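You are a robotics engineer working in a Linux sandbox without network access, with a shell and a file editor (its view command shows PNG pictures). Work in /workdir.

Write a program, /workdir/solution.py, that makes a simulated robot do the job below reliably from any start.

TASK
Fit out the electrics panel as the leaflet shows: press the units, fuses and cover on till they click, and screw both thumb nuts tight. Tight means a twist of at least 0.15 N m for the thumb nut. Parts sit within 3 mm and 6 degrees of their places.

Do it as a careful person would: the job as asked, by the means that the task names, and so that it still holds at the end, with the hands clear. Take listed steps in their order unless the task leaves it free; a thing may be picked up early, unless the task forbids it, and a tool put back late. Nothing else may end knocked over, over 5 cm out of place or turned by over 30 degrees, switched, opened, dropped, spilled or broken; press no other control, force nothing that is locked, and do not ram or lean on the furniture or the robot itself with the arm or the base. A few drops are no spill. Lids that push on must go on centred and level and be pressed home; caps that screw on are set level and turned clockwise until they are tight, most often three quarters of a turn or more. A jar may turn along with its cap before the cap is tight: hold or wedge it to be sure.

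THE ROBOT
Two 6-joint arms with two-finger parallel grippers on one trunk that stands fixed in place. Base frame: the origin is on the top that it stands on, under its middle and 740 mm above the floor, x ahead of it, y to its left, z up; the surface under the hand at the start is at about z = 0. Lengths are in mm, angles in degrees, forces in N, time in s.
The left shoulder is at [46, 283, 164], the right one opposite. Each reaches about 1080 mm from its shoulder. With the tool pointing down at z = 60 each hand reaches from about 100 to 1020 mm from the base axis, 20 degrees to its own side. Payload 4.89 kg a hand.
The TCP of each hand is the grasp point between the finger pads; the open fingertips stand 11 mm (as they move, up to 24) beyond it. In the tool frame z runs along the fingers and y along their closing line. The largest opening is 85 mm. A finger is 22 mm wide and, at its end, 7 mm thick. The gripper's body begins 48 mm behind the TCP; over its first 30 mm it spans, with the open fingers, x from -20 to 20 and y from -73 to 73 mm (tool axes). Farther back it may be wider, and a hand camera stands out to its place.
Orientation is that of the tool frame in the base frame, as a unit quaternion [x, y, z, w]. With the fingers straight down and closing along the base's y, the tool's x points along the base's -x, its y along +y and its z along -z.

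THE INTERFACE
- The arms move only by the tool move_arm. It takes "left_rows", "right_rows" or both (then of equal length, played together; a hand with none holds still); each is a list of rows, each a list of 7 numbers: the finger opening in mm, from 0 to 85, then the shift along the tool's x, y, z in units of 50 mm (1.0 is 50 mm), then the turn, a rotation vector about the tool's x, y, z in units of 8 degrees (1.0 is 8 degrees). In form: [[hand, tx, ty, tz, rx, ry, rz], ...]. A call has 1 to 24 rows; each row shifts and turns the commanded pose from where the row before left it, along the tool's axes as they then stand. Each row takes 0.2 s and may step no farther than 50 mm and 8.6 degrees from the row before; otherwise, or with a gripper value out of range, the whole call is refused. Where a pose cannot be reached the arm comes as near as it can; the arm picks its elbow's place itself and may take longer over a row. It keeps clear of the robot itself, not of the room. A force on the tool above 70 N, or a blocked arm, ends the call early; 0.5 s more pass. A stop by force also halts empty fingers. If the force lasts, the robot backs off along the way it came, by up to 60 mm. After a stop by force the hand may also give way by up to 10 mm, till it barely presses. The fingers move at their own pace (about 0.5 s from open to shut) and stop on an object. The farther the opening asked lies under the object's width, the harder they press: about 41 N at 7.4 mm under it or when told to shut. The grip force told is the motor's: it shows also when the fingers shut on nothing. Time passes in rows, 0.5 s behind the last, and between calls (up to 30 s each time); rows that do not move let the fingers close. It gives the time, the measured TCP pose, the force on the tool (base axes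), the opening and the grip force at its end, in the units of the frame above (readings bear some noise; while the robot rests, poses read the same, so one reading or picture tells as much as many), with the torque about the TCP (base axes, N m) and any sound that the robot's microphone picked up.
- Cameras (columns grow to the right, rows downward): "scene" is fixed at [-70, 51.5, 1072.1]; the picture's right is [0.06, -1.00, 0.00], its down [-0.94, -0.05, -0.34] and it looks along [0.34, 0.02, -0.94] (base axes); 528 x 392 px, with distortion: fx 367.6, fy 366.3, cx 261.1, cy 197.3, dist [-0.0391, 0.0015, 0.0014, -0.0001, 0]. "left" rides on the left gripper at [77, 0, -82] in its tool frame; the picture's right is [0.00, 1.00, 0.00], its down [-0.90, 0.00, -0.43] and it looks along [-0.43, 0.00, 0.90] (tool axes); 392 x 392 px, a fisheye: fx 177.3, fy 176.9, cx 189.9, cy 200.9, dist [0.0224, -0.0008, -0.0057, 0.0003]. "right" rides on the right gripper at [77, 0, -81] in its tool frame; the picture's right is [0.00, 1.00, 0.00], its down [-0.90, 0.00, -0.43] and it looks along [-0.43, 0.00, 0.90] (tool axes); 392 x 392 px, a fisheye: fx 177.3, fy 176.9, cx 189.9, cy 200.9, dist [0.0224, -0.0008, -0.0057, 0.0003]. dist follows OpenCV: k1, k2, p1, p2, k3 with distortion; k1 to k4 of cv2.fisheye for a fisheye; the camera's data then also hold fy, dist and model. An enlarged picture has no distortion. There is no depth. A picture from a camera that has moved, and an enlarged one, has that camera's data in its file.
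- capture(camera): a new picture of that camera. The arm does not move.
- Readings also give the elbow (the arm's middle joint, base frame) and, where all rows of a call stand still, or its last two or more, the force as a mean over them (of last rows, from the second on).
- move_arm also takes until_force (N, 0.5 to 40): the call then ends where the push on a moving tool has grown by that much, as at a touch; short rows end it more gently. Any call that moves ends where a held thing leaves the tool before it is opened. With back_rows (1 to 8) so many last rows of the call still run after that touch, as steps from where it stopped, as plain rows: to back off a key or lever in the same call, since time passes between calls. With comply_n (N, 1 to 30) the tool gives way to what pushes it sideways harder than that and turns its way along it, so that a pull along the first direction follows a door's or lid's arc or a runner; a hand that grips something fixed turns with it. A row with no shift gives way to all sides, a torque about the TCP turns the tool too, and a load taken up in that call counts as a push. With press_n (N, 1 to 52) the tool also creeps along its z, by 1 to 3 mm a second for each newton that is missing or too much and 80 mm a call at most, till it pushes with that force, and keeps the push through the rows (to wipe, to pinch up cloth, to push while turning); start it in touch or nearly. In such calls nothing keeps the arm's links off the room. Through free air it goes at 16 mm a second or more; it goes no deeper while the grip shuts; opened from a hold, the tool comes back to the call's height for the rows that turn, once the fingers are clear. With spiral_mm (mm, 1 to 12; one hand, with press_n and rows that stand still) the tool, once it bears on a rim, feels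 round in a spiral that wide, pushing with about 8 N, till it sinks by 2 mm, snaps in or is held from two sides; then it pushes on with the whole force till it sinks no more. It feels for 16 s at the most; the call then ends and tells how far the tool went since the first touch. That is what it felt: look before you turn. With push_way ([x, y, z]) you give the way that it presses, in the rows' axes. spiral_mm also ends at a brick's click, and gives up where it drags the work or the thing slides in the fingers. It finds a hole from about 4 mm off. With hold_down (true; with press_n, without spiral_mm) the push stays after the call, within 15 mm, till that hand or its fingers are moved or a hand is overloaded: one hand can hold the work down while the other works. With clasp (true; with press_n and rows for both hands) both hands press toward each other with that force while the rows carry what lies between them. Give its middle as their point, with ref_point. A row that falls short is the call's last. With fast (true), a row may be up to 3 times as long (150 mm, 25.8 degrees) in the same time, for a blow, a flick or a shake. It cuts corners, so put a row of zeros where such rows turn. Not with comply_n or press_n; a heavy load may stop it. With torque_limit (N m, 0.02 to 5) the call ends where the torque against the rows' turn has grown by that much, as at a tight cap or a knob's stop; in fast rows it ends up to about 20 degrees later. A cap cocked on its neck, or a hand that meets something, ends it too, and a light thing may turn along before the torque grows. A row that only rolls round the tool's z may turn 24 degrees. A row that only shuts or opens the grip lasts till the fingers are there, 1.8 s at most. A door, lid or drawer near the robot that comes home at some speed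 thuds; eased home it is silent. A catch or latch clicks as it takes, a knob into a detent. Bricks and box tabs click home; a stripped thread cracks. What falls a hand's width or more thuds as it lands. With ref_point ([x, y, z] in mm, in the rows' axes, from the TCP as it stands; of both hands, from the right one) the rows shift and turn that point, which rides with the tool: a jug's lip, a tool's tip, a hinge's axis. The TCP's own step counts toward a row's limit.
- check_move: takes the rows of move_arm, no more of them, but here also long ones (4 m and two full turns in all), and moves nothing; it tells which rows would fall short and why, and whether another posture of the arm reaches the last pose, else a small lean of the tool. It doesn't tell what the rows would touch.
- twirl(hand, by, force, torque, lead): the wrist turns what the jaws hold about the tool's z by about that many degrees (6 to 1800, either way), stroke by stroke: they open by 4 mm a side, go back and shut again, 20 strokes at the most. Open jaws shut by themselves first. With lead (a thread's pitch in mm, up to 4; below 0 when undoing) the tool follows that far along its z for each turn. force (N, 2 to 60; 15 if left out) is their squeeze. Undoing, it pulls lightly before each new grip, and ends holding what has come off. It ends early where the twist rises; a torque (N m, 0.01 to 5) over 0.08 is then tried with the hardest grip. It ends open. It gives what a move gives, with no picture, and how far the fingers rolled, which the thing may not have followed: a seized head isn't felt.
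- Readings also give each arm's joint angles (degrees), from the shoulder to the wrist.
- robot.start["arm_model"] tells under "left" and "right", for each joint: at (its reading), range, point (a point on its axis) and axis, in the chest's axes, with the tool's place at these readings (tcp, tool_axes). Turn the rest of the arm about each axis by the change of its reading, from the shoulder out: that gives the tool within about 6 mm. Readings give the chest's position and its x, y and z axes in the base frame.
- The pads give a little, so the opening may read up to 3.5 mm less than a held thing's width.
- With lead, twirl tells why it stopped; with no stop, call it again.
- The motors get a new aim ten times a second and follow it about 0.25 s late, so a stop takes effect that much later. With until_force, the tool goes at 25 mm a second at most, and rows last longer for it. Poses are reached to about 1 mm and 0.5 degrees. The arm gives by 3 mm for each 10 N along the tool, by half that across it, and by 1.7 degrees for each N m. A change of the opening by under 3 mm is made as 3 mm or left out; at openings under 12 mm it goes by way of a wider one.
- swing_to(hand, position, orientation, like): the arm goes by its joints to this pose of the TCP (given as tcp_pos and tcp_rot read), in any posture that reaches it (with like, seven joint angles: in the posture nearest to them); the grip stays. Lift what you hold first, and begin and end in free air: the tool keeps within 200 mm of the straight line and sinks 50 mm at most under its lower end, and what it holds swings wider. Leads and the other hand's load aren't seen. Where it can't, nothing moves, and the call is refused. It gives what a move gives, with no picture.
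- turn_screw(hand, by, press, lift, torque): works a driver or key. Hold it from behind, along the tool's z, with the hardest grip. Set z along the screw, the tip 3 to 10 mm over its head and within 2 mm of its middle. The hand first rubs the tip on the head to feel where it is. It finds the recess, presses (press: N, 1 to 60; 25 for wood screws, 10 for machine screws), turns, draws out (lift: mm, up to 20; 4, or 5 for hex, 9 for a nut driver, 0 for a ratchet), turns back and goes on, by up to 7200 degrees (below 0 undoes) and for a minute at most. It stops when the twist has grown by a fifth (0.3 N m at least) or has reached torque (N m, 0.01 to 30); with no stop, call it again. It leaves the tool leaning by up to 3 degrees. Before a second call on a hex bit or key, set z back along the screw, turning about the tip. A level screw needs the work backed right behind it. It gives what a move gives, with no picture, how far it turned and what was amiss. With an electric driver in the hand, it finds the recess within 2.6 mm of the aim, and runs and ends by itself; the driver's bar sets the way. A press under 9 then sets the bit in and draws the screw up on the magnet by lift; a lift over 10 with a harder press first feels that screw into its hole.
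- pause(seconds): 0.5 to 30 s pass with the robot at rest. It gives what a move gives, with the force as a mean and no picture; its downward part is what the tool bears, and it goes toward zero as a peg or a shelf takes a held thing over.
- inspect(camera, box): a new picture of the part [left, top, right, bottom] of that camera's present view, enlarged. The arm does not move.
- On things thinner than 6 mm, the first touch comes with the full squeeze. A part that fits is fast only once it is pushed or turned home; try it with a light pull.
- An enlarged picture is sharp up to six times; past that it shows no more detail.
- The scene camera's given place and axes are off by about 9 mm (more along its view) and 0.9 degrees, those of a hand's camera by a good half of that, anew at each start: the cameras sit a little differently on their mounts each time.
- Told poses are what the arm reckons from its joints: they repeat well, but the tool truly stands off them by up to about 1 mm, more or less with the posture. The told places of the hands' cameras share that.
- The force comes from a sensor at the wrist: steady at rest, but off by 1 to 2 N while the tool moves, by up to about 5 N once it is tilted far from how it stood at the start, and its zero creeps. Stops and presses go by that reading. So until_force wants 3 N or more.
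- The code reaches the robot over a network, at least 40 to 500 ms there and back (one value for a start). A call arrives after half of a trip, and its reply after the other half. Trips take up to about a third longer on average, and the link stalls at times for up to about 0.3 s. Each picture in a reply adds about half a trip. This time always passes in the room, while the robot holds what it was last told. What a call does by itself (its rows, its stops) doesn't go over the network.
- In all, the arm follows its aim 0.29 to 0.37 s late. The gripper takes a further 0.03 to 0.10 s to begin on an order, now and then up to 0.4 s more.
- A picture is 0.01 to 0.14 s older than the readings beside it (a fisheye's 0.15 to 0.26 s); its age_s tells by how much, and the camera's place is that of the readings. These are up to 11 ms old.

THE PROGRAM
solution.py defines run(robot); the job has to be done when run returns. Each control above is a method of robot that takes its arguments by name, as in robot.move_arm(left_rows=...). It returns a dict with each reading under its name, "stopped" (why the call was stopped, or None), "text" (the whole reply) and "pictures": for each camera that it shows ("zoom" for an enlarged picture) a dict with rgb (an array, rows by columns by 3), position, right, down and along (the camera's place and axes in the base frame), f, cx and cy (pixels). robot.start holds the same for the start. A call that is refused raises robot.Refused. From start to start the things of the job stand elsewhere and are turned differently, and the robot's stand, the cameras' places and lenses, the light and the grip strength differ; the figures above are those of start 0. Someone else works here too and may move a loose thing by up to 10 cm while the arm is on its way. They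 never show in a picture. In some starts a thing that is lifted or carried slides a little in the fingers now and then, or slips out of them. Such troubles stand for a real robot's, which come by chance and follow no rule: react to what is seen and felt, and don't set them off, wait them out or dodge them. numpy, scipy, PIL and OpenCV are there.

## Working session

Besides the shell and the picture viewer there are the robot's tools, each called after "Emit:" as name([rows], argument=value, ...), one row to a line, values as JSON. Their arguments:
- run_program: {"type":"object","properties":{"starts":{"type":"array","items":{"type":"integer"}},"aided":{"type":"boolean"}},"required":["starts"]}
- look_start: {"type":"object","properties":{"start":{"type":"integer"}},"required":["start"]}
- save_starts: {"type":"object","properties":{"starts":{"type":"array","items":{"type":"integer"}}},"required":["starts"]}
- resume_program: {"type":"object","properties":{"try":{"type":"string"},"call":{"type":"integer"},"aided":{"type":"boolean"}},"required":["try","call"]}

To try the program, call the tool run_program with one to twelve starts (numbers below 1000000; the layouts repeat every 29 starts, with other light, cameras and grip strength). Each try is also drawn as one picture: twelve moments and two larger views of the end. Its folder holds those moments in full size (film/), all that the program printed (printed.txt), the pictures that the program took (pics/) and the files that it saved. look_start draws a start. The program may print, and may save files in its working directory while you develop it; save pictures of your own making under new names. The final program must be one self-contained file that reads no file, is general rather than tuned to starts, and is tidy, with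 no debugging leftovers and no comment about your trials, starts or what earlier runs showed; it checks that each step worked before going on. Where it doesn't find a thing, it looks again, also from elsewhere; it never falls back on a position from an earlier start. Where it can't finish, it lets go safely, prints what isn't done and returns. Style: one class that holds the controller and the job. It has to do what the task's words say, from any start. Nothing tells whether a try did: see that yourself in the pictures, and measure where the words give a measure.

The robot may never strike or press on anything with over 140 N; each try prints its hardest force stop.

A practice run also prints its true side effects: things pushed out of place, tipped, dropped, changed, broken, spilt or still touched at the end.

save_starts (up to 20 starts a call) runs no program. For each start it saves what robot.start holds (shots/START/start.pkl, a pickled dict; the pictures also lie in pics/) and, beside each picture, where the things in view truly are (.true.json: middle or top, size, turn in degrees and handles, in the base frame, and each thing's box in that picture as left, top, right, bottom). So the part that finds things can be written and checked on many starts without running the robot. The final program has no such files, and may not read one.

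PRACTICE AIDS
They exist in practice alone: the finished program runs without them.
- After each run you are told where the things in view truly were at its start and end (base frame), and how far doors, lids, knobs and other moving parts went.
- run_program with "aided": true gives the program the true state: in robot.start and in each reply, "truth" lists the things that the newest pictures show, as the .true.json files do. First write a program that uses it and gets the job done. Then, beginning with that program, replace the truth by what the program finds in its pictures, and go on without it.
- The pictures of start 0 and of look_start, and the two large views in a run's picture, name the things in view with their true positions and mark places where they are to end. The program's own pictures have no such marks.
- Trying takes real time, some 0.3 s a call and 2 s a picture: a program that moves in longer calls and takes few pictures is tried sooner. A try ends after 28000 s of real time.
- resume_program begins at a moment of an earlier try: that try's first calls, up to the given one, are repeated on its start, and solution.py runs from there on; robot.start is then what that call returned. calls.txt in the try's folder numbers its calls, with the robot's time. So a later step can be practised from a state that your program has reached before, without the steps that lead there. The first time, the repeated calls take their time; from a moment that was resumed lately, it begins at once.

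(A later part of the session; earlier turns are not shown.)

View /workdir/dev/m0.png

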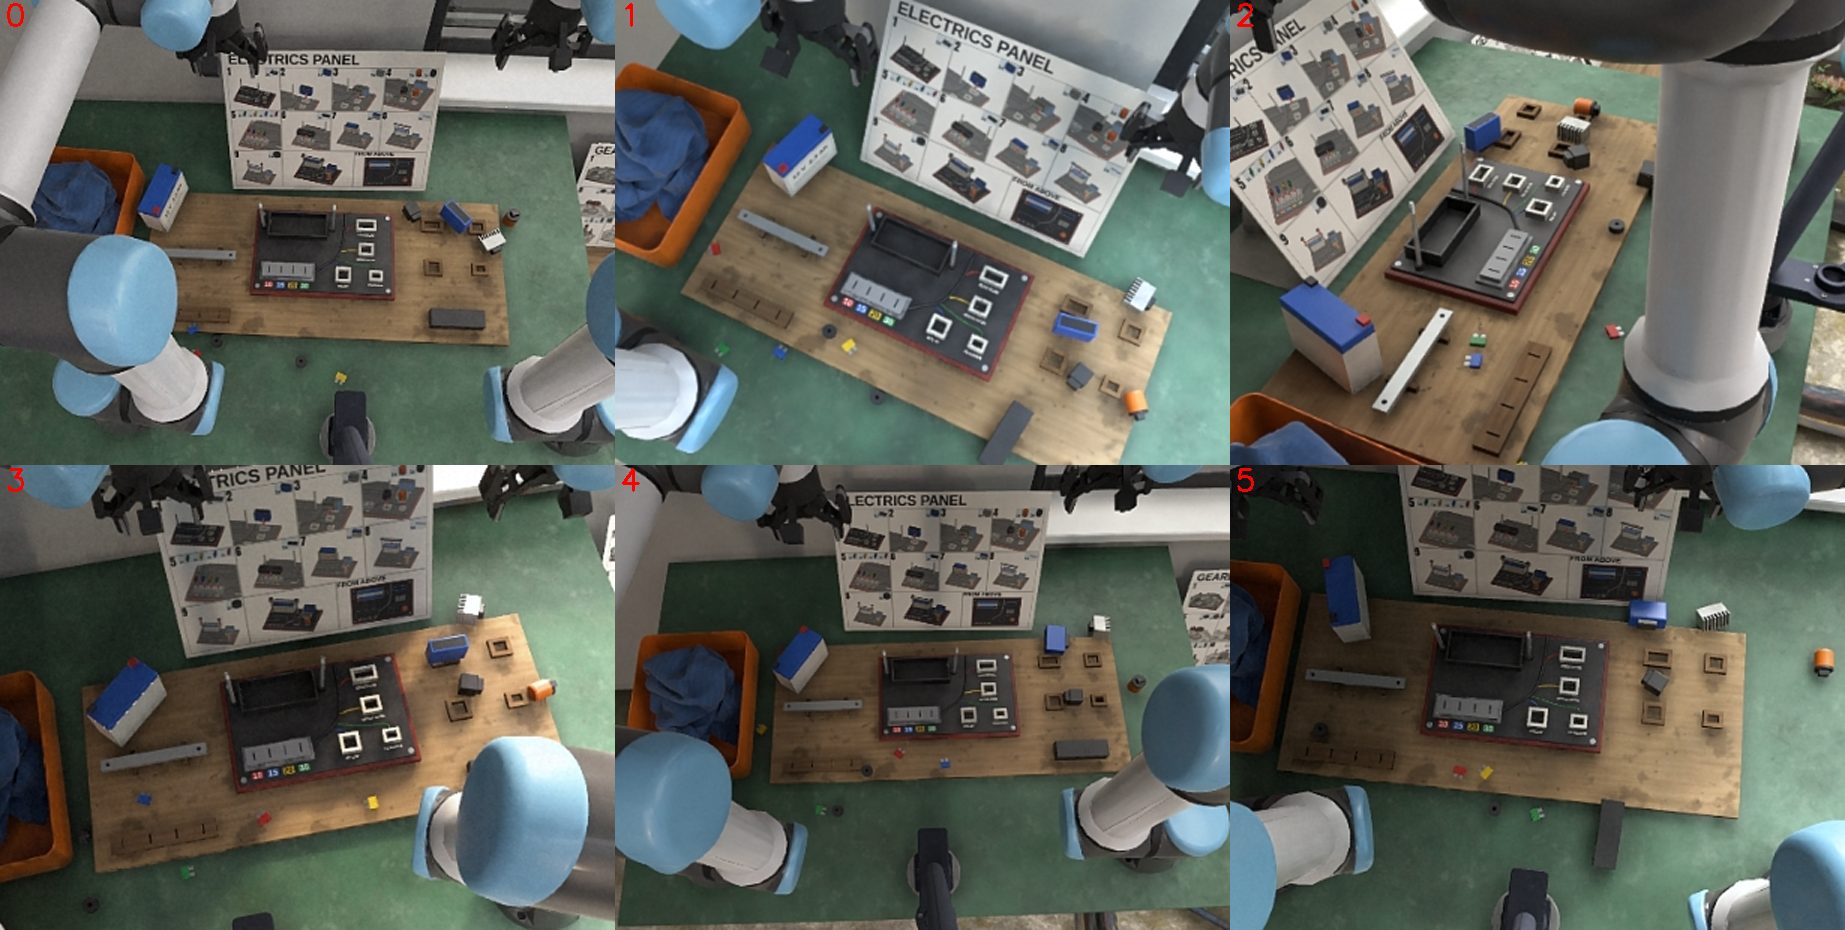

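```bash
cd /workdir; cat > dev/truth.py <<'E'
import json,collections
A=collections.defaultdict(list)
for s in range(29):
    T={}
    for c in ['scene','left','right']:
        for t in json.load(open(f'shots/{s}/pics/000_{c}.true.json'))['things']:
            T[(t['name'],tuple(t.get('centre',[])))]=t
    for t in T.values(): A[t['name']].append((s,t))
for n,L in A.items():
    print('==',n,L[0][1].get('size'))
    for s,t in L:
        if 'size' in t: print('  ',s,[int(v) for v in t['centre']],int(t['yaw']),t['tilt'],[int(v) for v in t['foot_top_z']], t['size'] if t['size']!=L[0][1]['size'] else '', end=';')
        else: print('  ',s,t)
    print()
E
python3 dev/truth.py
```

```text
== bike battery [113.0, 46.0, 91.0]
   0 [459, 393, 58] -16 0 [12, 103] ;   1 [476, 347, 58] -16 0 [12, 103] ;   2 [439, 243, 58] -19 0 [12, 103] ;   3 [434, 143, 58] 134 0 [12, 103] ;   4 [441, 261, 58] 146 0 [12, 103] ;   5 [473, 344, 58] -164 0 [12, 103] ;   6 [486, 226, 58] 159 0 [12, 103] ;   7 [446, 296, 58] 37 0 [12, 103] ;   8 [467, 304, 58] 23 0 [12, 103] ;   9 [429, 243, 58] -176 0 [12, 103] ;   10 [473, 216, 58] -102 0 [12, 103] ;   11 [496, 267, 58] -125 0 [12, 103] ;   12 [512, 281, 56] -142 11 [0, 112] ;   13 [463, 365, 58] 120 0 [12, 103] ;   14 [441, 276, 58] 84 0 [12, 103] ;   15 [452, 281, 58] 129 0 [12, 103] ;   16 [520, 326, 23] 96 90 [0, 46] ;   17 [414, 229, 58] 83 0 [12, 103] ;   18 [527, 260, 54] 142 9 [0, 108] ;   19 [520, 380, 54] 28 9 [0, 109] ;   20 [423, 237, 58] 56 0 [12, 103] ;   21 [435, 350, 58] 73 0 [12, 103] ;   22 [428, 175, 58] -122 0 [12, 103] ;   23 [456, 150, 58] -163 0 [12, 103] ;   24 [474, 262, 58] -162 0 [12, 103] ;   25 [449, 293, 58] -40 0 [12, 103] ;   26 [518, 300, 55] -40 10 [0, 110] ;   27 [490, 267, 58] 48 0 [12, 103] ;   28 [456, 343,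 58] 105 0 [12, 103] ;
== battery clamp bar [164.0, 18.0, 8.0]
   0 [348, 317, 26] -90 0 [22, 30] ;   1 [348, 317, 26] -90 0 [22, 30] ;   2 [348, 217, 26] -90 0 [22, 30] ;   3 [348, 117, 26] -90 0 [22, 30] ;   4 [348, 217, 26] -90 0 [22, 30] ;   5 [348, 317, 26] -90 0 [22, 30] ;   6 [348, 217, 26] -90 0 [22, 30] ;   7 [348, 267, 26] -90 0 [22, 30] ;   8 [348, 217, 26] -90 0 [22, 30] ;   9 [298, 217, 26] -90 0 [22, 30] ;   10 [348, 217, 26] -90 0 [22, 30] ;   11 [348, 217, 26] -90 0 [22, 30] ;   12 [348, 267, 26] -90 0 [22, 30] ;   13 [348, 317, 26] -90 0 [22, 30] ;   14 [348, 217, 26] -90 0 [22, 30] ;   15 [348, 217, 26] -90 0 [22, 30] ;   16 [298, 267, 26] -90 0 [22, 30] ;   17 [348, 217, 26] -90 0 [22, 30] ;   18 [348, 217, 26] -90 0 [22, 30] ;   19 [348, 317, 26] -90 0 [22, 30] ;   20 [348, 217, 26] -90 0 [22, 30] ;   21 [348, 317, 26] -90 0 [22, 30] ;   22 [348, 217, 26] -90 0 [22, 30] ;   23 [348, 117, 26] -90 0 [22, 30] ;   24 [348, 217, 26] -90 0 [22, 30] ;   25 [348, 317, 26] -90 0 [22, 30] ;   26 [348, 267, 26] -90 0 [22, 30] ;   27 [348, 217, 26] -90 0 [22, 30] ;   28 [348, 317, 26] -90 0 [22, 30] ;
== thumb nut [23.0, 23.0, 14.0]
   0 [171, 259, 7] 170 0 [0, 14] ;   0 [139, 91, 7] 59 0 [0, 14] ;   1 [174, 57, 7] 81 0 [0, 14] ;   1 [234, 170, 19] -23 0 [12, 26] ;   2 [147, 325, 7] 61 0 [0, 14] ;   2 [203, -110, 19] 67 0 [12, 26] ;   3 [248, 237, 11] -174 90 [-4, 26] ;   3 [142, 236, 7] -25 0 [0, 14] ;   4 [205, 125, 19] -116 0 [12, 26] ;   4 [128, 186, 7] -16 0 [0, 14] ;   5 [163, 68, 7] 171 0 [0, 14] ;   5 [260, 361, 19] -5 0 [12, 26] ;   6 [167, 213, 7] 24 0 [0, 14] ;   6 [152, 6, 7] -135 0 [0, 14] ;   7 [179, 367, 11] -98 55 [-4, 27] ;   7 [158, 272, 7] -111 0 [0, 14] ;   8 [295, 342, 7] 169 0 [0, 14] ;   8 [165, 250, 7] 95 0 [0, 14] ;   9 [185, 31, 19] 13 0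 [12, 26] ;   9 [180, 320, 19] 81 0 [12, 26] ;   10 [276, 161, 19] -135 0 [12, 26] ;   10 [139, 248, 7] 177 0 [0, 14] ;   11 [169, 287, 7] 127 0 [0, 14] ;   11 [208, 337, 7] -117 0 [0, 14] ;   12 [282, 196, 19] 88 0 [12, 26] ;   12 [138, 264, 7] 79 0 [0, 14] ;   13 [283, 242, 19] 167 0 [12, 26] ;   13 [192, 254, 19] -145 0 [12, 26] ;   14 [217, 69, 19] 28 0 [12, 26] ;   14 [204, 335, 10] 19 31 [-4, 23] ;   15 [157, 262, 7] -100 0 [0, 14] ;   15 [211, -89, 19] 108 0 [12, 26] ;   16 [101, 87, 7] 46 0 [0, 14] ;   16 [118, 139, 7] 85 0 [0, 14] ;   17 [263, 146, 19] -146 0 [12, 26] ;   17 [230, -19, 19] -92 0 [12, 26] ;   18 [241, 338, 7] 132 0 [0, 14] ;   18 [131, 111, 7] 150 0 [0, 14] ;   19 [229, 456, 7] -97 180 [0, 14] ;   19 [139, 185, 7] 25 0 [0, 14] ;   20 [253, 138, 19] -43 0 [12, 26] ;   20 [219, -27, 19] -100 0 [12, 26] ;   21 [212, 114, 19] -177 0 [12, 26] ;   21 [186, 437, 12] -155 90 [-4, 27] ;   22 [207, 71, 19] 121 0 [12, 26] ;   22 [253, 224, 19] -44 0 [12, 26] ;   23 [155, 243, 7] 10 0 [0, 14] ;   23 [158, 100, 7] -37 180 [0, 14] ;   24 [199, -10, 19] -46 0 [12, 26] ;   24 [172, 320, 7] 31 0 [0, 14] ;   25 [172, 324, 11] -89 90 [-4, 26] ;   25 [132, 211, 7] 34 0 [0, 14] ;   26 [168, 101, 7] 112 0 [0, 14] ;   26 [143, 288, 7] -158 0 [0, 14] ;   27 [192, 80, 19] -116 0 [12, 26] ;   27 [137, 269, 7] -167 0 [0, 14] ;   28 [276, 243, 19] 93 0 [12, 26] ;   28 [172, 258, 7] -164 0 [0, 14] ;
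== red blade fuse [6.0, 19.0, 19.0]
   0 [145, 300, 3] 61 87 [-1, 7] ;   1 [276, 411, 15] 130 87 [11, 19] ;   2 [149, 69, 3] -141 87 [-1, 7] ;   3 [226, -34, 15] 29 87 [11, 19] ;   4 [243, 59, 15] -40 87 [11, 19] ;   5 [214, 130, 15] 170 87 [11, 19] ;   6 [159, -67, 3] -15 87 [-1, 7] ;   7 [138, 211, 3] 140 87 [-1, 7] ;   8 [178, -57, 3] -67 87 [-1, 7] ;   9 [126, 200, 3] 7 87 [-1, 7] ;   10 [146, 59, 3] -99 87 [-1, 7] ;   11 [219, -20, 15] 128 87 [11, 19] ;   12 [106, 156, 3] -156 87 [-1, 7] ;   13 [161, 42, 3] -16 87 [-1, 7] ;   14 [142, 293, 3] -151 87 [-1, 7] ;   15 [155, 210, 3] 72 87 [-1, 7] ;   16 [195, -65, 15] -9 87 [11, 19] ;   17 [257, 228, 15] 26 87 [11, 19] ;   18 [232, 37, 15] 98 87 [11, 19] ;   19 [147, 59, 3] 69 87 [-1, 7] ;   20 [128, 263, 3] 133 87 [-1, 7] ;   21 [148, 58, 3] 91 87 [-1, 7] ;   22 [197, -67, 15] -127 87 [11, 19] ;   23 [200, -80, 15] -121 87 [11, 19] ;   24 [137, -28, 3] 69 87 [-1, 7] ;   25 [165, 381, 3] 155 87 [-1, 7] ;   26 [160, 3, 3] -57 87 [-1, 7] ;   27 [178, -1, 3] 65 87 [-1, 7] ;   28 [246, 40, 15] 66 87 [11, 19] ;
== blue blade fuse [6.0, 19.0, 19.0]
   0 [194, 308, 15] 20 87 [11, 19] ;   1 [174, 229, 3] -9 87 [-1, 7] ;   2 [289, 187, 15] 15 87 [11, 19] ;   3 [290, 139, 15] -23 87 [11, 19] ;   4 [217, -33, 15] 9 87 [11, 19] ;   5 [124, 273, 3] -107 87 [-1, 7] ;   6 [217, 42, 15] -36 87 [11, 19] ;   7 [250, 187, 15] -156 87 [11, 19] ;   8 [138, 247, 3] -76 87 [-1, 7] ;   9 [209, 232, 15] 14 87 [11, 19] ;   10 [164, 355, 3] 60 87 [-1, 7] ;   11 [250, 317, 15] 88 87 [11, 19] ;   12 [178, 381, 3] 54 87 [-1, 7] ;   13 [212, 436, 3] -139 87 [-1, 7] ;   14 [158, 368, 3] 75 87 [-1, 7] ;   15 [211, 67, 15] -59 87 [11, 19] ;   16 [222, 369, 15] -118 87 [11, 19] ;   17 [167, 242, 3] 89 87 [-1, 7] ;   18 [173, 4, 10] -107 90 [0, 19] ;   19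 [188, 231, 15] -157 87 [11, 19] ;   20 [178, -45, 3] -71 87 [-1, 7] ;   21 [265, 340, 15] -109 87 [11, 19] ;   23 [170, 151, 3] -179 87 [-1, 7] ;   24 [173, 230, 10] 169 90 [0, 19] ;   25 [199, 63, 15] -144 87 [11, 19] ;   26 [169, 204, 3] -89 87 [-1, 7] ;   28 [225, 185, 15] -123 87 [11, 19] ;
== yellow blade fuse [6.0, 19.0, 19.0]
   0 [110, 14, 3] 157 87 [-1, 7] ;   1 [226, 130, 15] -115 87 [11, 19] ;   2 [179, 300, 8] -171 65 [-3, 19] ;   3 [217, -199, 15] 91 87 [11, 19] ;   4 [310, 353, 3] -126 87 [-1, 7] ;   5 [220, 89, 15] 53 87 [11, 19] ;   6 [240, 90, 15] 130 87 [11, 19] ;   7 [242, 51, 15] -42 87 [11, 19] ;   8 [255, 319, 15] 98 87 [11, 19] ;   10 [235, -59, 15] -26 87 [11, 19] ;   11 [247, 42, 15] -165 87 [11, 19] ;   12 [174, 419, 3] 130 87 [-1, 7] ;   13 [214, 200, 15] 175 87 [11, 19] ;   14 [221, -131, 15] 39 87 [11, 19] ;   15 [183, 142, 9] -172 134 [0, 18] ;   16 [212, 271, 15] -5 87 [11, 19] ;   17 [210, -136, 15] -127 87 [11, 19] ;   18 [159, 367, 3] 137 87 [-1, 7] ;   19 [123, 262, 3] -110 87 [-1, 7] ;   20 [157, 298, 3] 95 87 [-1, 7] ;   21 [96, 208, 3] 159 87 [-1, 7] ;   23 [206, -159, 15] -38 87 [11, 19] ;   24 [176, -92, 3] 2 87 [-1, 7] ;   25 [127, 182, 3] 128 87 [-1, 7] ;   26 [228, 28, 15] -64 87 [11, 19] ;   27 [176, 118, 3] -91 87 [-1, 7] ;   28 [248, 405, 15] -45 87 [11, 19] ;
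== green blade fuse [6.0, 19.0, 19.0]
   0 [241, 440, 3] -130 87 [-1, 7] ;   1 [136, 317, 3] 159 87 [-1, 7] ;   2 [297, 154, 15] -76 87 [11, 19] ;   3 [166, 91, 3] -85 87 [-1, 7] ;   4 [131, 221, 3] -107 87 [-1, 7] ;   5 [163, 0, 3] 115 87 [-1, 7] ;   6 [141, 335, 3] 89 87 [-1, 7] ;   7 [175, -5, 3] -36 87 [-1, 7] ;   8 [270, 197, 15] 140 87 [11, 19] ;   9 [149, 35, 15] -10 87 [11, 19] ;   10 [155, -119, 3] -77 87 [-1, 7] ;   11 [226, 97, 15] 157 87 [11, 19] ;   12 [190, 46, 15] 175 87 [11, 19] ;   13 [239, 411, 15] -20 87 [11, 19] ;   14 [131, 49, 3] 118 87 [-1, 7] ;   15 [134, -68, 3] -116 87 [-1, 7] ;   16 [152, 33, 15] 33 87 [11, 19] ;   17 [192, 167, 15] -180 90 [11, 18] ;   18 [299, 130, 15] 59 87 [11, 19] ;   19 [151, 259, 3] 89 87 [-1, 7] ;   20 [212, 97, 15] 162 87 [11, 19] ;   21 [255, 250, 15] 96 87 [11, 19] ;   22 [205, -22, 15] -8 87 [11, 19] ;   23 [107, -54, 3] -159 87 [-1, 7] ;   24 [191, 282, 15] -170 90 [11, 18] ;   25 [191, 256, 15] -154 87 [11, 19] ;   26 [175, -14, 3] 4 87 [-1, 7] ;   27 [225, 316, 15] 94 87 [11, 19] ;   28 [161, 104, 3] -86 87 [-1, 7] ;
== fuse cover [105.0, 35.0, 26.0]
   0 [233, -210, 25] -90 0 [12, 38] ;   1 [203, -144, 25] -9 0 [12, 38] ;   2 [155, -246, 20] -177 8 [0, 41] ;   3 [233, -410, 25] -90 0 [12, 38] ;   4 [233, -310, 25] -90 0 [12, 38] ;   5 [142, -113, 19] 177 7 [0, 39] ;   6 [233, -310, 25] -90 0 [12, 38] ;   7 [176, -148, 23] 19 11 [0, 46] ;   8 [233, -310, 25] -90 0 [12, 38] ;   9 [230, -227, 25] -8 0 [12, 38] ;   10 [203, -215, 25] 110 0 [12, 38] ;   11 [233, -310, 25] -90 0 [12, 38] ;   12 [233, -260, 25] -90 0 [12, 38] ;   13 [233, -210, 25] -90 0 [12, 38] ;   14 [128, -201, 13] -54 0 [0, 26] ;   15 [233, -310, 25] -90 0 [12, 38] ;   16 [79, -155, 13] 169 0 [0, 26] ;   17 [222, -247, 25] 8 0 [12, 38] ;   18 [233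, -310, 25] -90 0 [12, 38] ;   19 [233, -210, 25] -90 0 [12, 38] ;   20 [124, -209, 13] 35 0 [0, 26] ;   21 [175, -120, 22] 55 13 [0, 45] ;   22 [200, -238, 25] -177 0 [12, 38] ;   23 [226, -354, 25] 3 0 [12, 38] ;   24 [233, -310, 25] -90 0 [12, 38] ;   25 [233, -210, 25] -90 0 [12, 38] ;   26 [125, -161, 13] 134 0 [0, 26] ;   27 [154, -206, 19] -115 10 [0, 39] ;   28 [191, -102, 25] 31 0 [12, 38] ;
== ignition unit [62.0, 24.0, 51.0]
   0 [448, -215, 38] 41 3 [12, 64] ;   1 [398, -176, 38] -81 0 [12, 63] ;   2 [467, -237, 38] 71 3 [12, 64] ;   3 [438, -370, 39] -90 0 [13, 64] ;   4 [485, -291, 24] 172 90 [12, 36] ;   5 [508, -148, 21] -90 112 [0, 41] ;   6 [481, -265, 24] 97 90 [12, 36] ;   7 [393, -245, 24] 104 90 [12, 36] ;   8 [465, -304, 38] -46 2 [11, 65] ;   9 [437, -245, 24] 2 90 [12, 36] ;   10 [483, -284, 24] 93 90 [12, 36] ;   11 [466, -219, 24] 68 90 [12, 36] ;   12 [494, -189, 24] -88 90 [12, 36] ;   13 [482, -148, 24] -91 90 [12, 36] ;   14 [481, -312, 24] 166 90 [12, 36] ;   15 [394, -245, 24] -73 90 [12, 36] ;   16 [435, -217, 24] 127 90 [12, 36] ;   17 [399, -234, 24] 67 90 [12, 36] ;   18 [394, -264, 24] -89 90 [12, 36] ;   19 [404, -164, 29] 98 75 [10, 49] ;   20 [468, -316, 24] 75 90 [12, 36] ;   21 [455, -115, 29] -1 69 [9, 50] ;   22 [450, -320, 24] -175 90 [12, 36] ;   23 [485, -369, 24] 69 90 [12, 36] ;   24 [359, -320, 24] -14 90 [12, 36] ;   25 [391, -185, 29] 116 81 [11, 47] ;   26 [491, -281, 24] -150 90 [12, 36] ;   27 [513, -316, 20] 90 109 [0, 39] ;   28 [498, -188, 24] 178 90 [12, 36] ;
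== finned regulator [46.0, 26.0, 43.0]
   0 [399, -291, 25] 117 90 [12, 38] ;   1 [494, -256, 25] 171 90 [12, 38] ;   2 [340, -326, 25] 172 90 [12, 38] ;   3 [514, -437, 21] 153 97 [0, 42] ;   4 [516, -389, 20] -12 87 [0, 40] ;   5 [521, -255, 18] -67 58 [-5, 40] ;   6 [409, -368, 34] 170 3 [11, 57] ;   7 [432, -377, 21] 132 77 [-2, 45] ;   8 [433, -415, 25] 139 90 [12, 38] ;   9 [461, -342, 21] -135 76 [-2, 44] ;   10 [464, -405, 25] -146 90 [12, 38] ;   11 [385, -346, 25] -49 90 [12, 38] ;   12 [507, -306, 22] 100 114 [0, 44] ;   13 [366, -304, 25] -145 90 [12, 38] ;   14 [357, -435, 18] 170 59 [-5, 40] ;   15 [425, -408, 25] 84 90 [12, 38] ;   16 [465, -284, 18] -83 56 [-5, 41] ;   17 [394, -380, 25] -113 90 [12, 38] ;   18 [399, -426, 22] 100 86 [-1, 44] ;   19 [438, -265, 35] -90 0 [13, 56] ;   20 [394, -327, 25] -73 90 [12, 38] ;   21 [378, -240, 25] 22 90 [12, 38] ;   22 [422, -434, 20] 140 77 [-2, 42] ;   23 [338, -525, 22] -34 105 [0, 45] ;   24 [483, -368, 25] 79 90 [12, 38] ;   25 [444, -233, 34] 164 3 [12, 56] ;   26 [409, -323, 34] 16 3 [11, 57] ;   27 [438, -365, 35] -90 0 [13, 56] ;   28 [405, -293, 25] -20 90 [12, 38] ;
== starter relay [28.0, 28.0, 37.0]
   0 [463, -129, 26] -142 90 [12, 40] ;   1 [332, -212, 26] 151 90 [12, 40] ;   2 [311, -245, 26] 36 90 [12, 40] ;   3 [377, -397, 26] -91 90 [12, 40] ;   4 [348, -307, 26] 71 90 [12, 40] ;   5 [393, -166, 26] 50 90 [12, 40] ;   6 [376, -237, 26] 49 90 [12, 40] ;   7 [469, -220, 26] -66 90 [12, 40] ;   8 [343, -270, 32] -90 0 [13, 50] ;   9 [338, -292, 26] -29 90 [12, 40] ;   10 [361, -308, 26] 15 90 [12, 40] ;   11 [334, -222, 26] 132 90 [12, 40] ;   12 [392, -267, 26] 4 90 [12, 40] ;   13 [299, -126, 26] 74 90 [12, 40] ;   14 [368, -302, 26] 7 90 [12, 40] ;   15 [479, -313, 26] -122 90 [12, 40] ;   16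 [339, -208, 26] 173 90 [12, 40] ;   17 [471, -296, 26] -128 90 [12, 40] ;   18 [488, -263, 26] -44 90 [12, 40] ;   19 [483, -189, 26] -123 90 [12, 40] ;   20 [388, -256, 26] 31 90 [12, 40] ;   21 [486, -196, 26] -54 90 [12, 40] ;   22 [369, -225, 26] 41 90 [12, 40] ;   23 [377, -339, 26] 18 90 [12, 40] ;   24 [312, -230, 26] 47 90 [12, 40] ;   25 [469, -170, 26] 81 90 [12, 40] ;   26 [374, -249, 26] 54 90 [12, 40] ;   27 [343, -229, 26] -26 90 [12, 40] ;   28 [379, -177, 26] -82 90 [12, 40] ;
== flasher can [30.0, 30.0, 43.0]
   0 [463, -339, 22] -75 180 [0, 43] ;   1 [328, -307, 27] 39 90 [12, 42] ;   2 [342, -395, 27] 87 90 [9, 44] ;   3 [349, -509, 27] -163 89 [9, 45] ;   4 [377, -451, 22] -76 180 [0, 43] ;   5 [457, -444, 15] -90 90 [-2, 32] ;   6 [611, -334, 15] 18 90 [-4, 34] ;   7 [334, -347, 29] -90 95 [11, 46] ;   8 [389, -316, 27] 49 90 [6, 48] ;   9 [331, -385, 27] -67 90 [9, 44] ;   10 [305, -447, 15] -103 90 [-3, 32] ;   11 [483, -477, 15] 127 90 [-2, 32] ;   12 [389, -340, 27] 68 90 [11, 43] ;   13 [379, -230, 27] 134 90 [7, 47] ;   14 [374, -368, 27] -103 90 [12, 42] ;   15 [406, -344, 27] 6 90 [12, 42] ;   16 [307, -352, 27] 64 90 [10, 43] ;   17 [386, -502, 15] -139 90 [-6, 36] ;   18 [315, -309, 27] 110 90 [6, 48] ;   19 [334, -419, 15] -86 90 [-3, 33] ;   20 [342, -475, 15] -54 90 [-6, 36] ;   21 [554, -298, 15] 144 90 [-6, 36] ;   22 [480, -455, 15] -76 90 [-3, 33] ;   23 [349, -431, 28] 90 95 [11, 46] ;   24 [325, -395, 27] 150 90 [12, 42] ;   25 [468, -384, 15] 122 90 [-2, 32] ;   26 [527, -324, 15] 9 90 [-3, 32] ;   27 [337, -546, 15] -108 90 [-6, 36] ;   28 [623, -226, 15] 7 90 [-6, 36] ;
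== electrics leaflet [420.0, 193.0, 265.0]
   0 [617, 52, 133] -88 0 [0, 265] ;   1 [627, 58, 133] -91 0 [0, 265] ;   2 [625, -55, 133] -90 0 [0, 265] ;   3 [617, -162, 133] -90 0 [0, 265] ;   4 [626, -37, 133] -92 0 [0, 265] ;   5 [619, 44, 133] -88 0 [0, 265] ;   6 [618, -45, 133] -90 0 [0, 265] ;   7 [625, -30, 133] -88 0 [0, 265] ;   8 [620, -29, 133] -91 0 [0, 265] ;   9 [576, -14, 133] -92 0 [0, 265] ;   10 [620, -33, 133] -90 0 [0, 265] ;   11 [618, -45, 133] -90 0 [0, 265] ;   12 [618, 5, 133] -90 0 [0, 265] ;   13 [629, 66, 133] -89 0 [0, 265] ;   14 [633, 13, 133] -90 0 [0, 265] ;   15 [632, -41, 133] -91 0 [0, 265] ;   16 [578, -22, 133] -91 0 [0, 265] ;   17 [625, -4, 133] -91 0 [0, 265] ;   18 [622, -44, 133] -89 0 [0, 265] ;   19 [618, 55, 133] -90 0 [0, 265] ;   20 [628, -74, 133] -89 0 [0, 265] ;   21 [620, 54, 133] -87 0 [0, 265] ;   22 [616, -26, 133] -89 0 [0, 265] ;   23 [634, -137, 133] -89 0 [0, 265] ;   24 [630, -46, 133] -89 0 [0, 265] ;   25 [618, 55, 133] -90 0 [0, 265] ;   26 [621, -19, 133] -92 0 [0, 265] ;   27 [624, -49, 133] -91 0 [0, 265] ;   28 [615, 65, 133] -90 0 [0, 265] ;
== electrics panel [290.0, 190.0, 128.0]
   0 [363, 55, 76] -90 0 [12, 140] ;   1 [363, 55, 76] -90 0 [12, 140] ;   2 [363, -45, 76] -90 0 [12, 140] ;   3 [363, -145, 76] -90 0 [12, 140] ;   4 [363, -45, 76] -90 0 [12, 140] ;   6 [363, -45, 76] -90 0 [12, 140] ;   7 [363, 5, 76] -90 0 [12, 140] ;   8 [363, -45, 76] -90 0 [12, 140] ;   9 [313, -45, 76] -90 0 [12, 140] ;   10 [363, -45, 76] -90 0 [12, 140] ;   11 [363, -45, 76] -90 0 [12, 140] ;   12 [363, 5, 76] -90 0 [12, 140] ;   13 [363, 55, 76] -90 0 [12, 140] ;   14 [363, -45, 76] -90 0 [12, 140] ;   15 [363, -45, 76] -90 0 [12, 140] ;   17 [363, -45, 76] -90 0 [12, 140] ;   18 [363, -45, 76] -90 0 [12, 140] ;   19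 [363, 55, 76] -90 0 [12, 140] ;   20 [363, -45, 76] -90 0 [12, 140] ;   22 [363, -45, 76] -90 0 [12, 140] ;   23 [363, -145, 76] -90 0 [12, 140] ;   24 [363, -45, 76] -90 0 [12, 140] ;   25 [363, 55, 76] -90 0 [12, 140] ;   26 [363, 5, 76] -90 0 [12, 140] ;   27 [363, -45, 76] -90 0 [12, 140] ;
== electrics board [740.0, 310.0, 22.0]
   0 [343, 55, 11] -90 0 [0, 22] ;   1 [343, 55, 11] -90 0 [0, 22] ;   2 [343, -45, 11] -90 0 [0, 22] ;   3 [343, -145, 11] -90 0 [0, 22] ;   6 [343, -45, 11] -90 0 [0, 22] ;   8 [343, -45, 11] -90 0 [0, 22] ;   10 [343, -45, 11] -90 0 [0, 22] ;   11 [343, -45, 11] -90 0 [0, 22] ;   13 [343, 55, 11] -90 0 [0, 22] ;   14 [343, -45, 11] -90 0 [0, 22] ;   15 [343, -45, 11] -90 0 [0, 22] ;   17 [343, -45, 11] -90 0 [0, 22] ;   18 [343, -45, 11] -90 0 [0, 22] ;   20 [343, -45, 11] -90 0 [0, 22] ;   22 [343, -45, 11] -90 0 [0, 22] ;   23 [343, -145, 11] -90 0 [0, 22] ;   24 [343, -45, 11] -90 0 [0, 22] ;   25 [343, 55, 11] -90 0 [0, 22] ;   27 [343, -45, 11] -90 0 [0, 22] ;
== blue work shirt None
   4 {'name': 'blue work shirt', 'centre': [374.0, 490.0, 48.0], 'corners': [[273.0, 405.0, 6.0], [450.0, 427.0, 65.0], [445.0, 581.0, 7.0], [225.0, 553.0, 11.0]], 'top_z': 148.0, 'own_corners': [[365.0, 584.0, 8.0], [393.0, 480.0, 6.0], [243.0, 569.0, 16.0], [434.0, 560.0, 5.0]], 'lies_open': 0.12, 'neck': [341.0, 379.0, 8.0]}
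   5 {'name': 'blue work shirt', 'centre': [385.0, 565.0, 48.0], 'corners': [[312.0, 455.0, 14.0], [461.0, 502.0, 65.0], [455.0, 656.0, 7.0], [235.0, 626.0, 11.0]], 'top_z': 148.0, 'own_corners': [[376.0, 659.0, 8.0], [404.0, 554.0, 6.0], [253.0, 643.0, 16.0], [444.0, 635.0, 5.0]], 'lies_open': 0.12, 'neck': [353.0, 453.0, 8.0]}
   9 {'name': 'blue work shirt', 'centre': [375.0, 494.0, 48.0], 'corners': [[276.0, 407.0, 6.0], [453.0, 433.0, 65.0], [443.0, 587.0, 7.0], [224.0, 552.0, 11.0]], 'top_z': 148.0, 'own_corners': [[364.0, 588.0, 8.0], [395.0, 484.0, 6.0], [242.0, 570.0, 16.0], [433.0, 566.0, 5.0]], 'lies_open': 0.12, 'neck': [345.0, 382.0, 8.0]}
   12 {'name': 'blue work shirt', 'centre': [424.0, 517.0, 48.0], 'corners': [[347.0, 410.0, 14.0], [498.0, 451.0, 65.0], [498.0, 605.0, 7.0], [277.0, 584.0, 11.0]], 'top_z': 148.0, 'own_corners': [[419.0, 611.0, 8.0], [443.0, 506.0, 6.0], [296.0, 600.0, 16.0], [486.0, 584.0, 5.0]], 'lies_open': 0.12, 'neck': [388.0, 407.0, 8.0], 'box': [336, 73, 392, 167]}
   19 {'name': 'blue work shirt', 'centre': [340.0, 599.0, 48.0], 'corners': [[269.0, 489.0, 14.0], [417.0, 537.0, 65.0], [409.0, 692.0, 7.0], [189.0, 659.0, 12.0]], 'top_z': 148.0, 'own_corners': [[329.0, 693.0, 8.0], [359.0, 589.0, 6.0], [208.0, 676.0, 16.0], [398.0, 670.0, 5.0]], 'lies_open': 0.12, 'neck': [309.0, 487.0, 8.0], 'box': [381, 128, 389, 146]}
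   21 {'name': 'blue work shirt', 'centre': [298.0, 602.0, 46.0], 'corners': [[225.0, 492.0, 14.0], [376.0, 540.0, 58.0], [369.0, 697.0, 7.0], [146.0, 662.0, 12.0]], 'top_z': 143.0, 'own_corners': [[288.0, 699.0, 8.0], [318.0, 594.0, 6.0], [165.0, 679.0, 16.0], [358.0, 676.0, 5.0]], 'lies_open': 0.12, 'neck': [266.0, 490.0, 8.0]}
   26 {'name': 'blue work shirt', 'centre': [360.0, 547.0, 48.0], 'corners': [[263.0, 458.0, 6.0], [439.0, 488.0, 65.0], [427.0, 642.0, 7.0], [208.0, 602.0, 11.0]], 'top_z': 148.0, 'own_corners': [[347.0, 641.0, 8.0], [380.0, 538.0, 6.0], [226.0, 620.0, 16.0], [417.0, 620.0, 5.0]], 'lies_open': 0.12, 'neck': [333.0, 434.0, 8.0]}
   27 {'name': 'blue work shirt', 'centre': [491.0, 477.0, 48.0], 'corners': [[383.0, 400.0, 6.0], [562.0, 408.0, 65.0], [568.0, 563.0, 7.0], [346.0, 551.0, 12.0]], 'top_z': 148.0, 'own_corners': [[489.0, 572.0, 8.0], [509.0, 465.0, 6.0], [366.0, 566.0, 16.0], [555.0, 542.0, 5.0]], 'lies_open': 0.12, 'neck': [450.0, 369.0, 8.0]}
   28 {'name': 'blue work shirt', 'centre': [333.0, 579.0, 44.0], 'corners': [[245.0, 478.0, 13.0], [408.0, 511.0, 53.0], [428.0, 658.0, 8.0], [202.0, 668.0, 21.0]], 'top_z': 132.0, 'own_corners': [[342.0, 678.0, 7.0], [349.0, 567.0, 6.0], [213.0, 673.0, 22.0], [414.0, 639.0, 5.0]], 'lies_open': 0.13, 'neck': [285.0, 470.0, 8.0], 'box': [368, 104, 389, 147]}

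== orange washing basket [230.0, 300.0, 85.0]
   5 [362, 556, 43] -90 0 [0, 85] ;   9 [353, 486, 43] -88 0 [0, 85] ;   21 [278, 597, 43] -89 0 [0, 85] ;   28 [326, 570, 43] -103 0 [0, 85] ;
```

View /workdir/dev/m1.png

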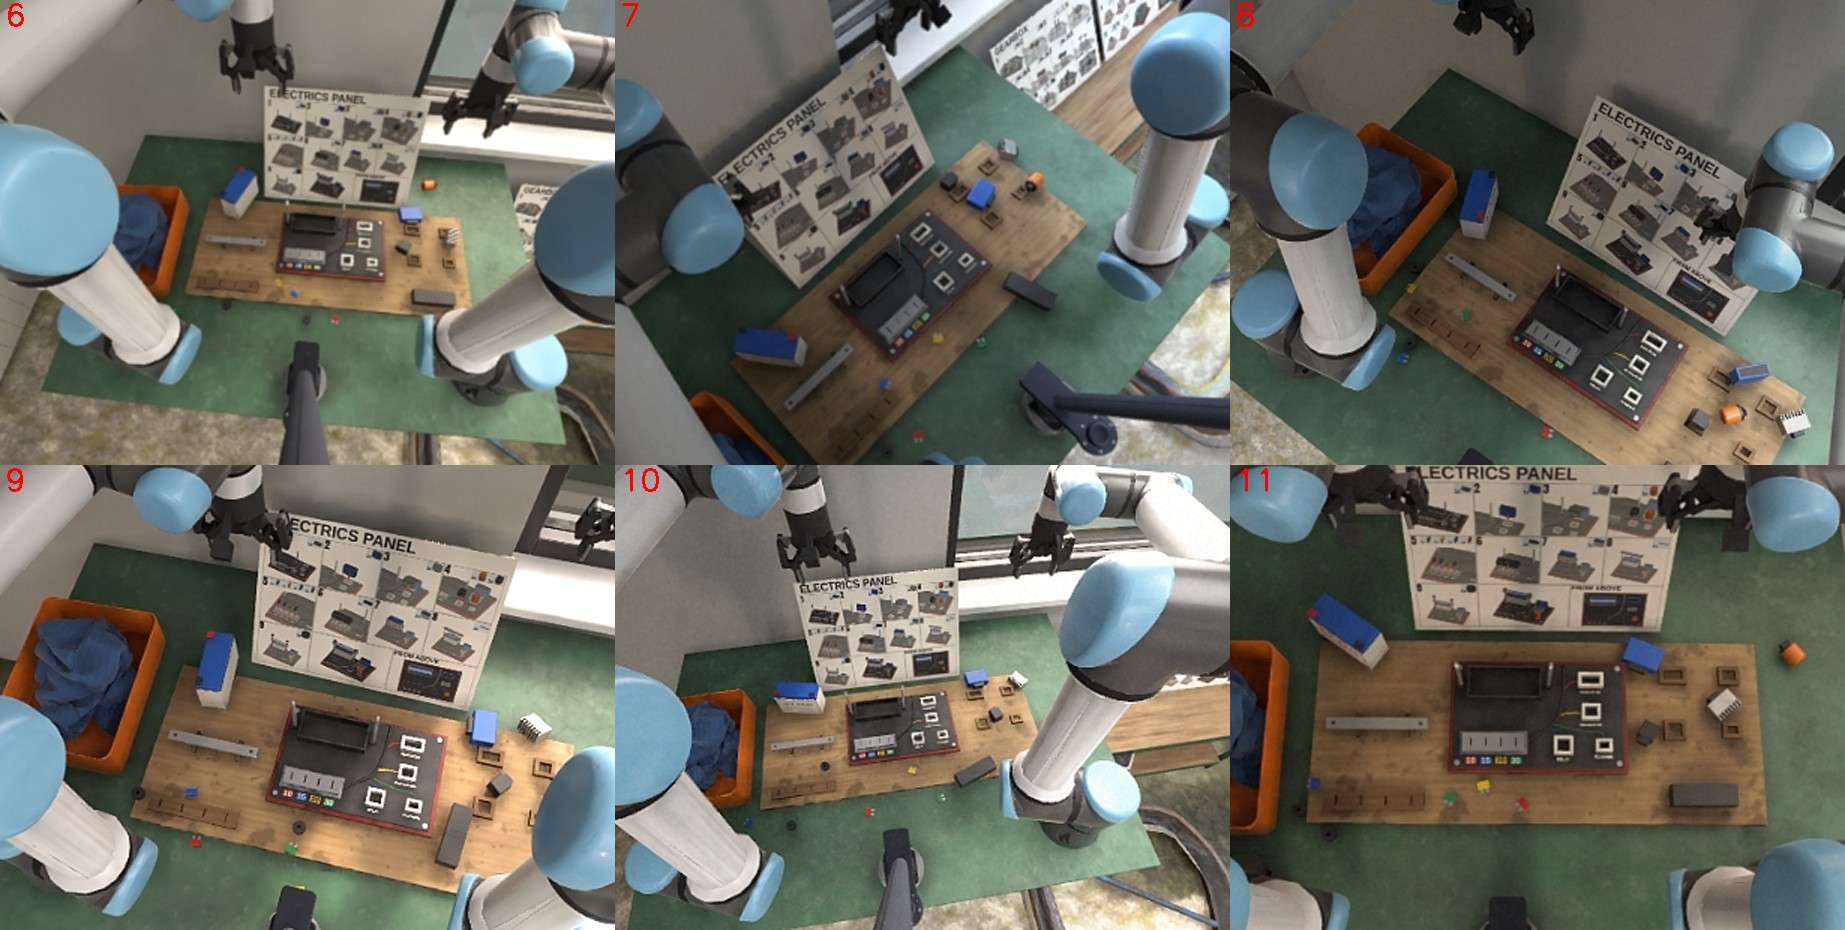

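```bash
cd /workdir; cat > solution.py <<'E'
import numpy as np, pickle
def run(robot):
    def z(cam,box):
        r=robot.inspect(camera=cam,box=box)
        p=r['pictures']['zoom']
        print(cam,box,{k:(v if k!='rgb' else v.shape) for k,v in p.items()})
        print(r['text'])
    z('scene',[200,50,370,155])
    z('scene',[205,60,290,130])
    z('scene',[280,60,365,130])
    z('scene',[220,145,330,230])
    z('scene',[320,140,420,210])
    z('left',[0,130,220,290])
    z('right',[150,40,280,130])
E
```

```text
(no output)
```

Emit:
run_program(starts=[0])

```text
start 0: the program ran to its end; ended at 2 s after 7 calls; force stops 0; side effects: none; picture: runs/004_start0/film.png
truly, at the start (base frame, mm): bike battery middle [459.0, 393.0, 58.0], turned -16.0 degrees; battery clamp bar middle [348.0, 317.0, 26.0], turned -90.0 degrees; thumb nut middle [171.0, 259.0, 7.0], turned 170.0 degrees; thumb nut middle [139.0, 91.0, 7.0], turned 59.0 degrees; red blade fuse middle [145.0, 300.0, 3.0], turned 61.0 degrees; blue blade fuse middle [194.0, 308.0, 15.0], turned 20.0 degrees; yellow blade fuse middle [110.0, 14.0, 3.0], turned 157.0 degrees; green blade fuse middle [241.0, 440.0, 3.0], turned -130.0 degrees; fuse cover middle [233.0, -210.0, 25.0], turned -90.0 degrees; ignition unit middle [448.0, -215.0, 38.0], turned 41.0 degrees; finned regulator middle [399.0, -291.0, 25.0], turned 117.0 degrees; starter relay middle [463.0, -129.0, 26.0], turned -142.0 degrees; flasher can middle [463.0, -339.0, 22.0], turned -75.0 degrees; electrics leaflet middle [617.0, 52.0, 133.0], turned -88.0 degrees; electrics panel middle [363.0, 55.0, 76.0], turned -90.0 degrees; electrics board middle [343.0, 55.0, 11.0], turned -90.0 degrees
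truly, at the end (base frame, mm): bike battery middle [459.0, 393.0, 58.0], turned -16.0 degrees; battery clamp bar middle [348.0, 317.0, 26.0], turned -90.0 degrees; thumb nut middle [171.0, 259.0, 7.0], turned 170.0 degrees; thumb nut middle [139.0, 91.0, 7.0], turned 59.0 degrees; red blade fuse middle [145.0, 300.0, 3.0], turned 61.0 degrees; blue blade fuse middle [194.0, 308.0, 15.0], turned 20.0 degrees; yellow blade fuse middle [110.0, 14.0, 3.0], turned 157.0 degrees; green blade fuse middle [241.0, 440.0, 3.0], turned -130.0 degrees; fuse cover middle [233.0, -210.0, 25.0], turned -90.0 degrees; ignition unit middle [448.0, -215.0, 38.0], turned 41.0 degrees; finned regulator middle [399.0, -291.0, 25.0], turned 117.0 degrees; starter relay middle [463.0, -129.0, 26.0], turned -142.0 degrees; flasher can middle [463.0, -339.0, 22.0], turned -75.0 degrees; electrics leaflet middle [617.0, 52.0, 133.0], turned -88.0 degrees; electrics panel middle [363.0, 55.0, 76.0], turned -90.0 degrees; electrics board middle [343.0, 55.0, 11.0], turned -90.0 degrees
scene [200, 50, 370, 155] {'position': array([ -70. ,   51.5, 1072.1]), 'right': array([ 0.0553, -0.9985,  0.    ]), 'down': array([-0.9391, -0.052 , -0.3396]), 'along': array([ 0.3391,  0.0188, -0.9406]), 'f': 1130.3, 'cx': 189.3, 'cy': 491.7, 'age_s': 0.046, 'rgb': (393, 528, 3)}
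3.07 times; it has an f, cx and cy of its own
scene [205, 60, 290, 130] {'position': array([ -70. ,   51.5, 1072.1]), 'right': array([ 0.0553, -0.9985,  0.    ]), 'down': array([-0.9391, -0.052 , -0.3396]), 'along': array([ 0.3391,  0.0188, -0.9406]), 'f': 2026.6, 'cx': 339.3, 'cy': 765.8, 'age_s': 0.02, 'rgb': (393, 528, 3)}
5.51 times; it has an f, cx and cy of its own
scene [280, 60, 365, 130] {'position': array([ -70. ,   51.5, 1072.1]), 'right': array([ 0.0553, -0.9985,  0.    ]), 'down': array([-0.9391, -0.052 , -0.3396]), 'along': array([ 0.3391,  0.0188, -0.9406]), 'f': 2017.0, 'cx': -76.2, 'cy': 764.1, 'age_s': 0.028, 'rgb': (393, 528, 3)}
5.49 times; it has an f, cx and cy of its own
scene [220, 145, 330, 230] {'position': array([ -70. ,   51.5, 1072.1]), 'right': array([ 0.0553, -0.9985,  0.    ]), 'down': array([-0.9391, -0.052 , -0.3396]), 'along': array([ 0.3391,  0.0188, -0.9406]), 'f': 1689.2, 'cx': 199.8, 'cy': 241.6, 'age_s': 0.035, 'rgb': (393, 528, 3)}
4.60 times; it has an f, cx and cy of its own
scene [320, 140, 420, 210] {'position': array([ -70. ,   51.5, 1072.1]), 'right': array([ 0.0553, -0.9985,  0.    ]), 'down': array([-0.9391, -0.052 , -0.3396]), 'along': array([ 0.3391,  0.0188, -0.9406]), 'f': 1915.7, 'cx': -307.4, 'cy': 314.6, 'age_s': 0.037, 'rgb': (393, 528, 3)}
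5.21 times; it has an f, cx and cy of its own
left [0, 130, 220, 290] {'position': array([493.6, 234.6, 408.2]), 'right': array([0.001 , 1.    , 0.0021]), 'down': array([ 0.9023, -0.0017,  0.4311]), 'along': array([ 0.4311,  0.0014, -0.9023]), 'f': 91.4, 'cx': 195.8, 'cy': 195.8, 'age_s': 0.242, 'rgb': (392, 392, 3)}
0.52 times; it has an f, cx and cy of its own
right [150, 40, 280, 130] {'position': array([ 510.8, -271.4,  427. ]), 'right': array([ 6.0e-04,  1.0e+00, -2.1e-03]), 'down': array([9.027e-01, 4.000e-04, 4.303e-01]), 'along': array([ 0.4303, -0.0021, -0.9027]), 'f': 349.9, 'cx': 110.9, 'cy': 521.6, 'age_s': 0.209, 'rgb': (392, 392, 3)}
1.97 times; it has an f, cx and cy of its own
```

```bash
cd /workdir; ls -R runs/004_start0; cat runs/004_start0/calls.txt; cd runs/004_start0/pics; python3 -c "
import cv2,glob,numpy as np
f=sorted(glob.glob('*zoom*.png'))
print(f)
im=[cv2.imread(x) for x in f]
im=[cv2.copyMakeBorder(i,0,393-i.shape[0],0,528-i.shape[1],0) for i in im]
im+= [im[0]*0]*2
cv2.imwrite('/workdir/dev/a.png',np.vstack([np.hstack(im[:3]),np.hstack(im[3:6]),np.hstack(im[6:9])]))
"
```

```text
runs/004_start0:
calls.txt
film
film.png
pics
printed.txt
solution.py

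runs/004_start0/film:
00_0s.png
01_0s.png
02_0s.png
03_0s.png
04_0s.png
05_0s.png
06_2s.png
07_2s.png
08_2s.png
09_2s.png
10_2s.png
11_2s.png

runs/004_start0/pics:
000_left.json
000_left.png
000_right.json
000_right.png
000_scene.json
000_scene.png
001_zoom.json
001_zoom.png
002_zoom.json
002_zoom.png
003_zoom.json
003_zoom.png
004_zoom.json
004_zoom.png
005_zoom.json
005_zoom.png
006_zoom.json
006_zoom.png
007_zoom.json
007_zoom.png
1 0.1 s inspect
2 0.3 s inspect
3 0.6 s inspect
4 0.8 s inspect
5 1.1 s inspect
6 1.4 s inspect
7 1.6 s inspect
['001_zoom.png', '002_zoom.png', '003_zoom.png', '004_zoom.png', '005_zoom.png', '006_zoom.png', '007_zoom.png']
```

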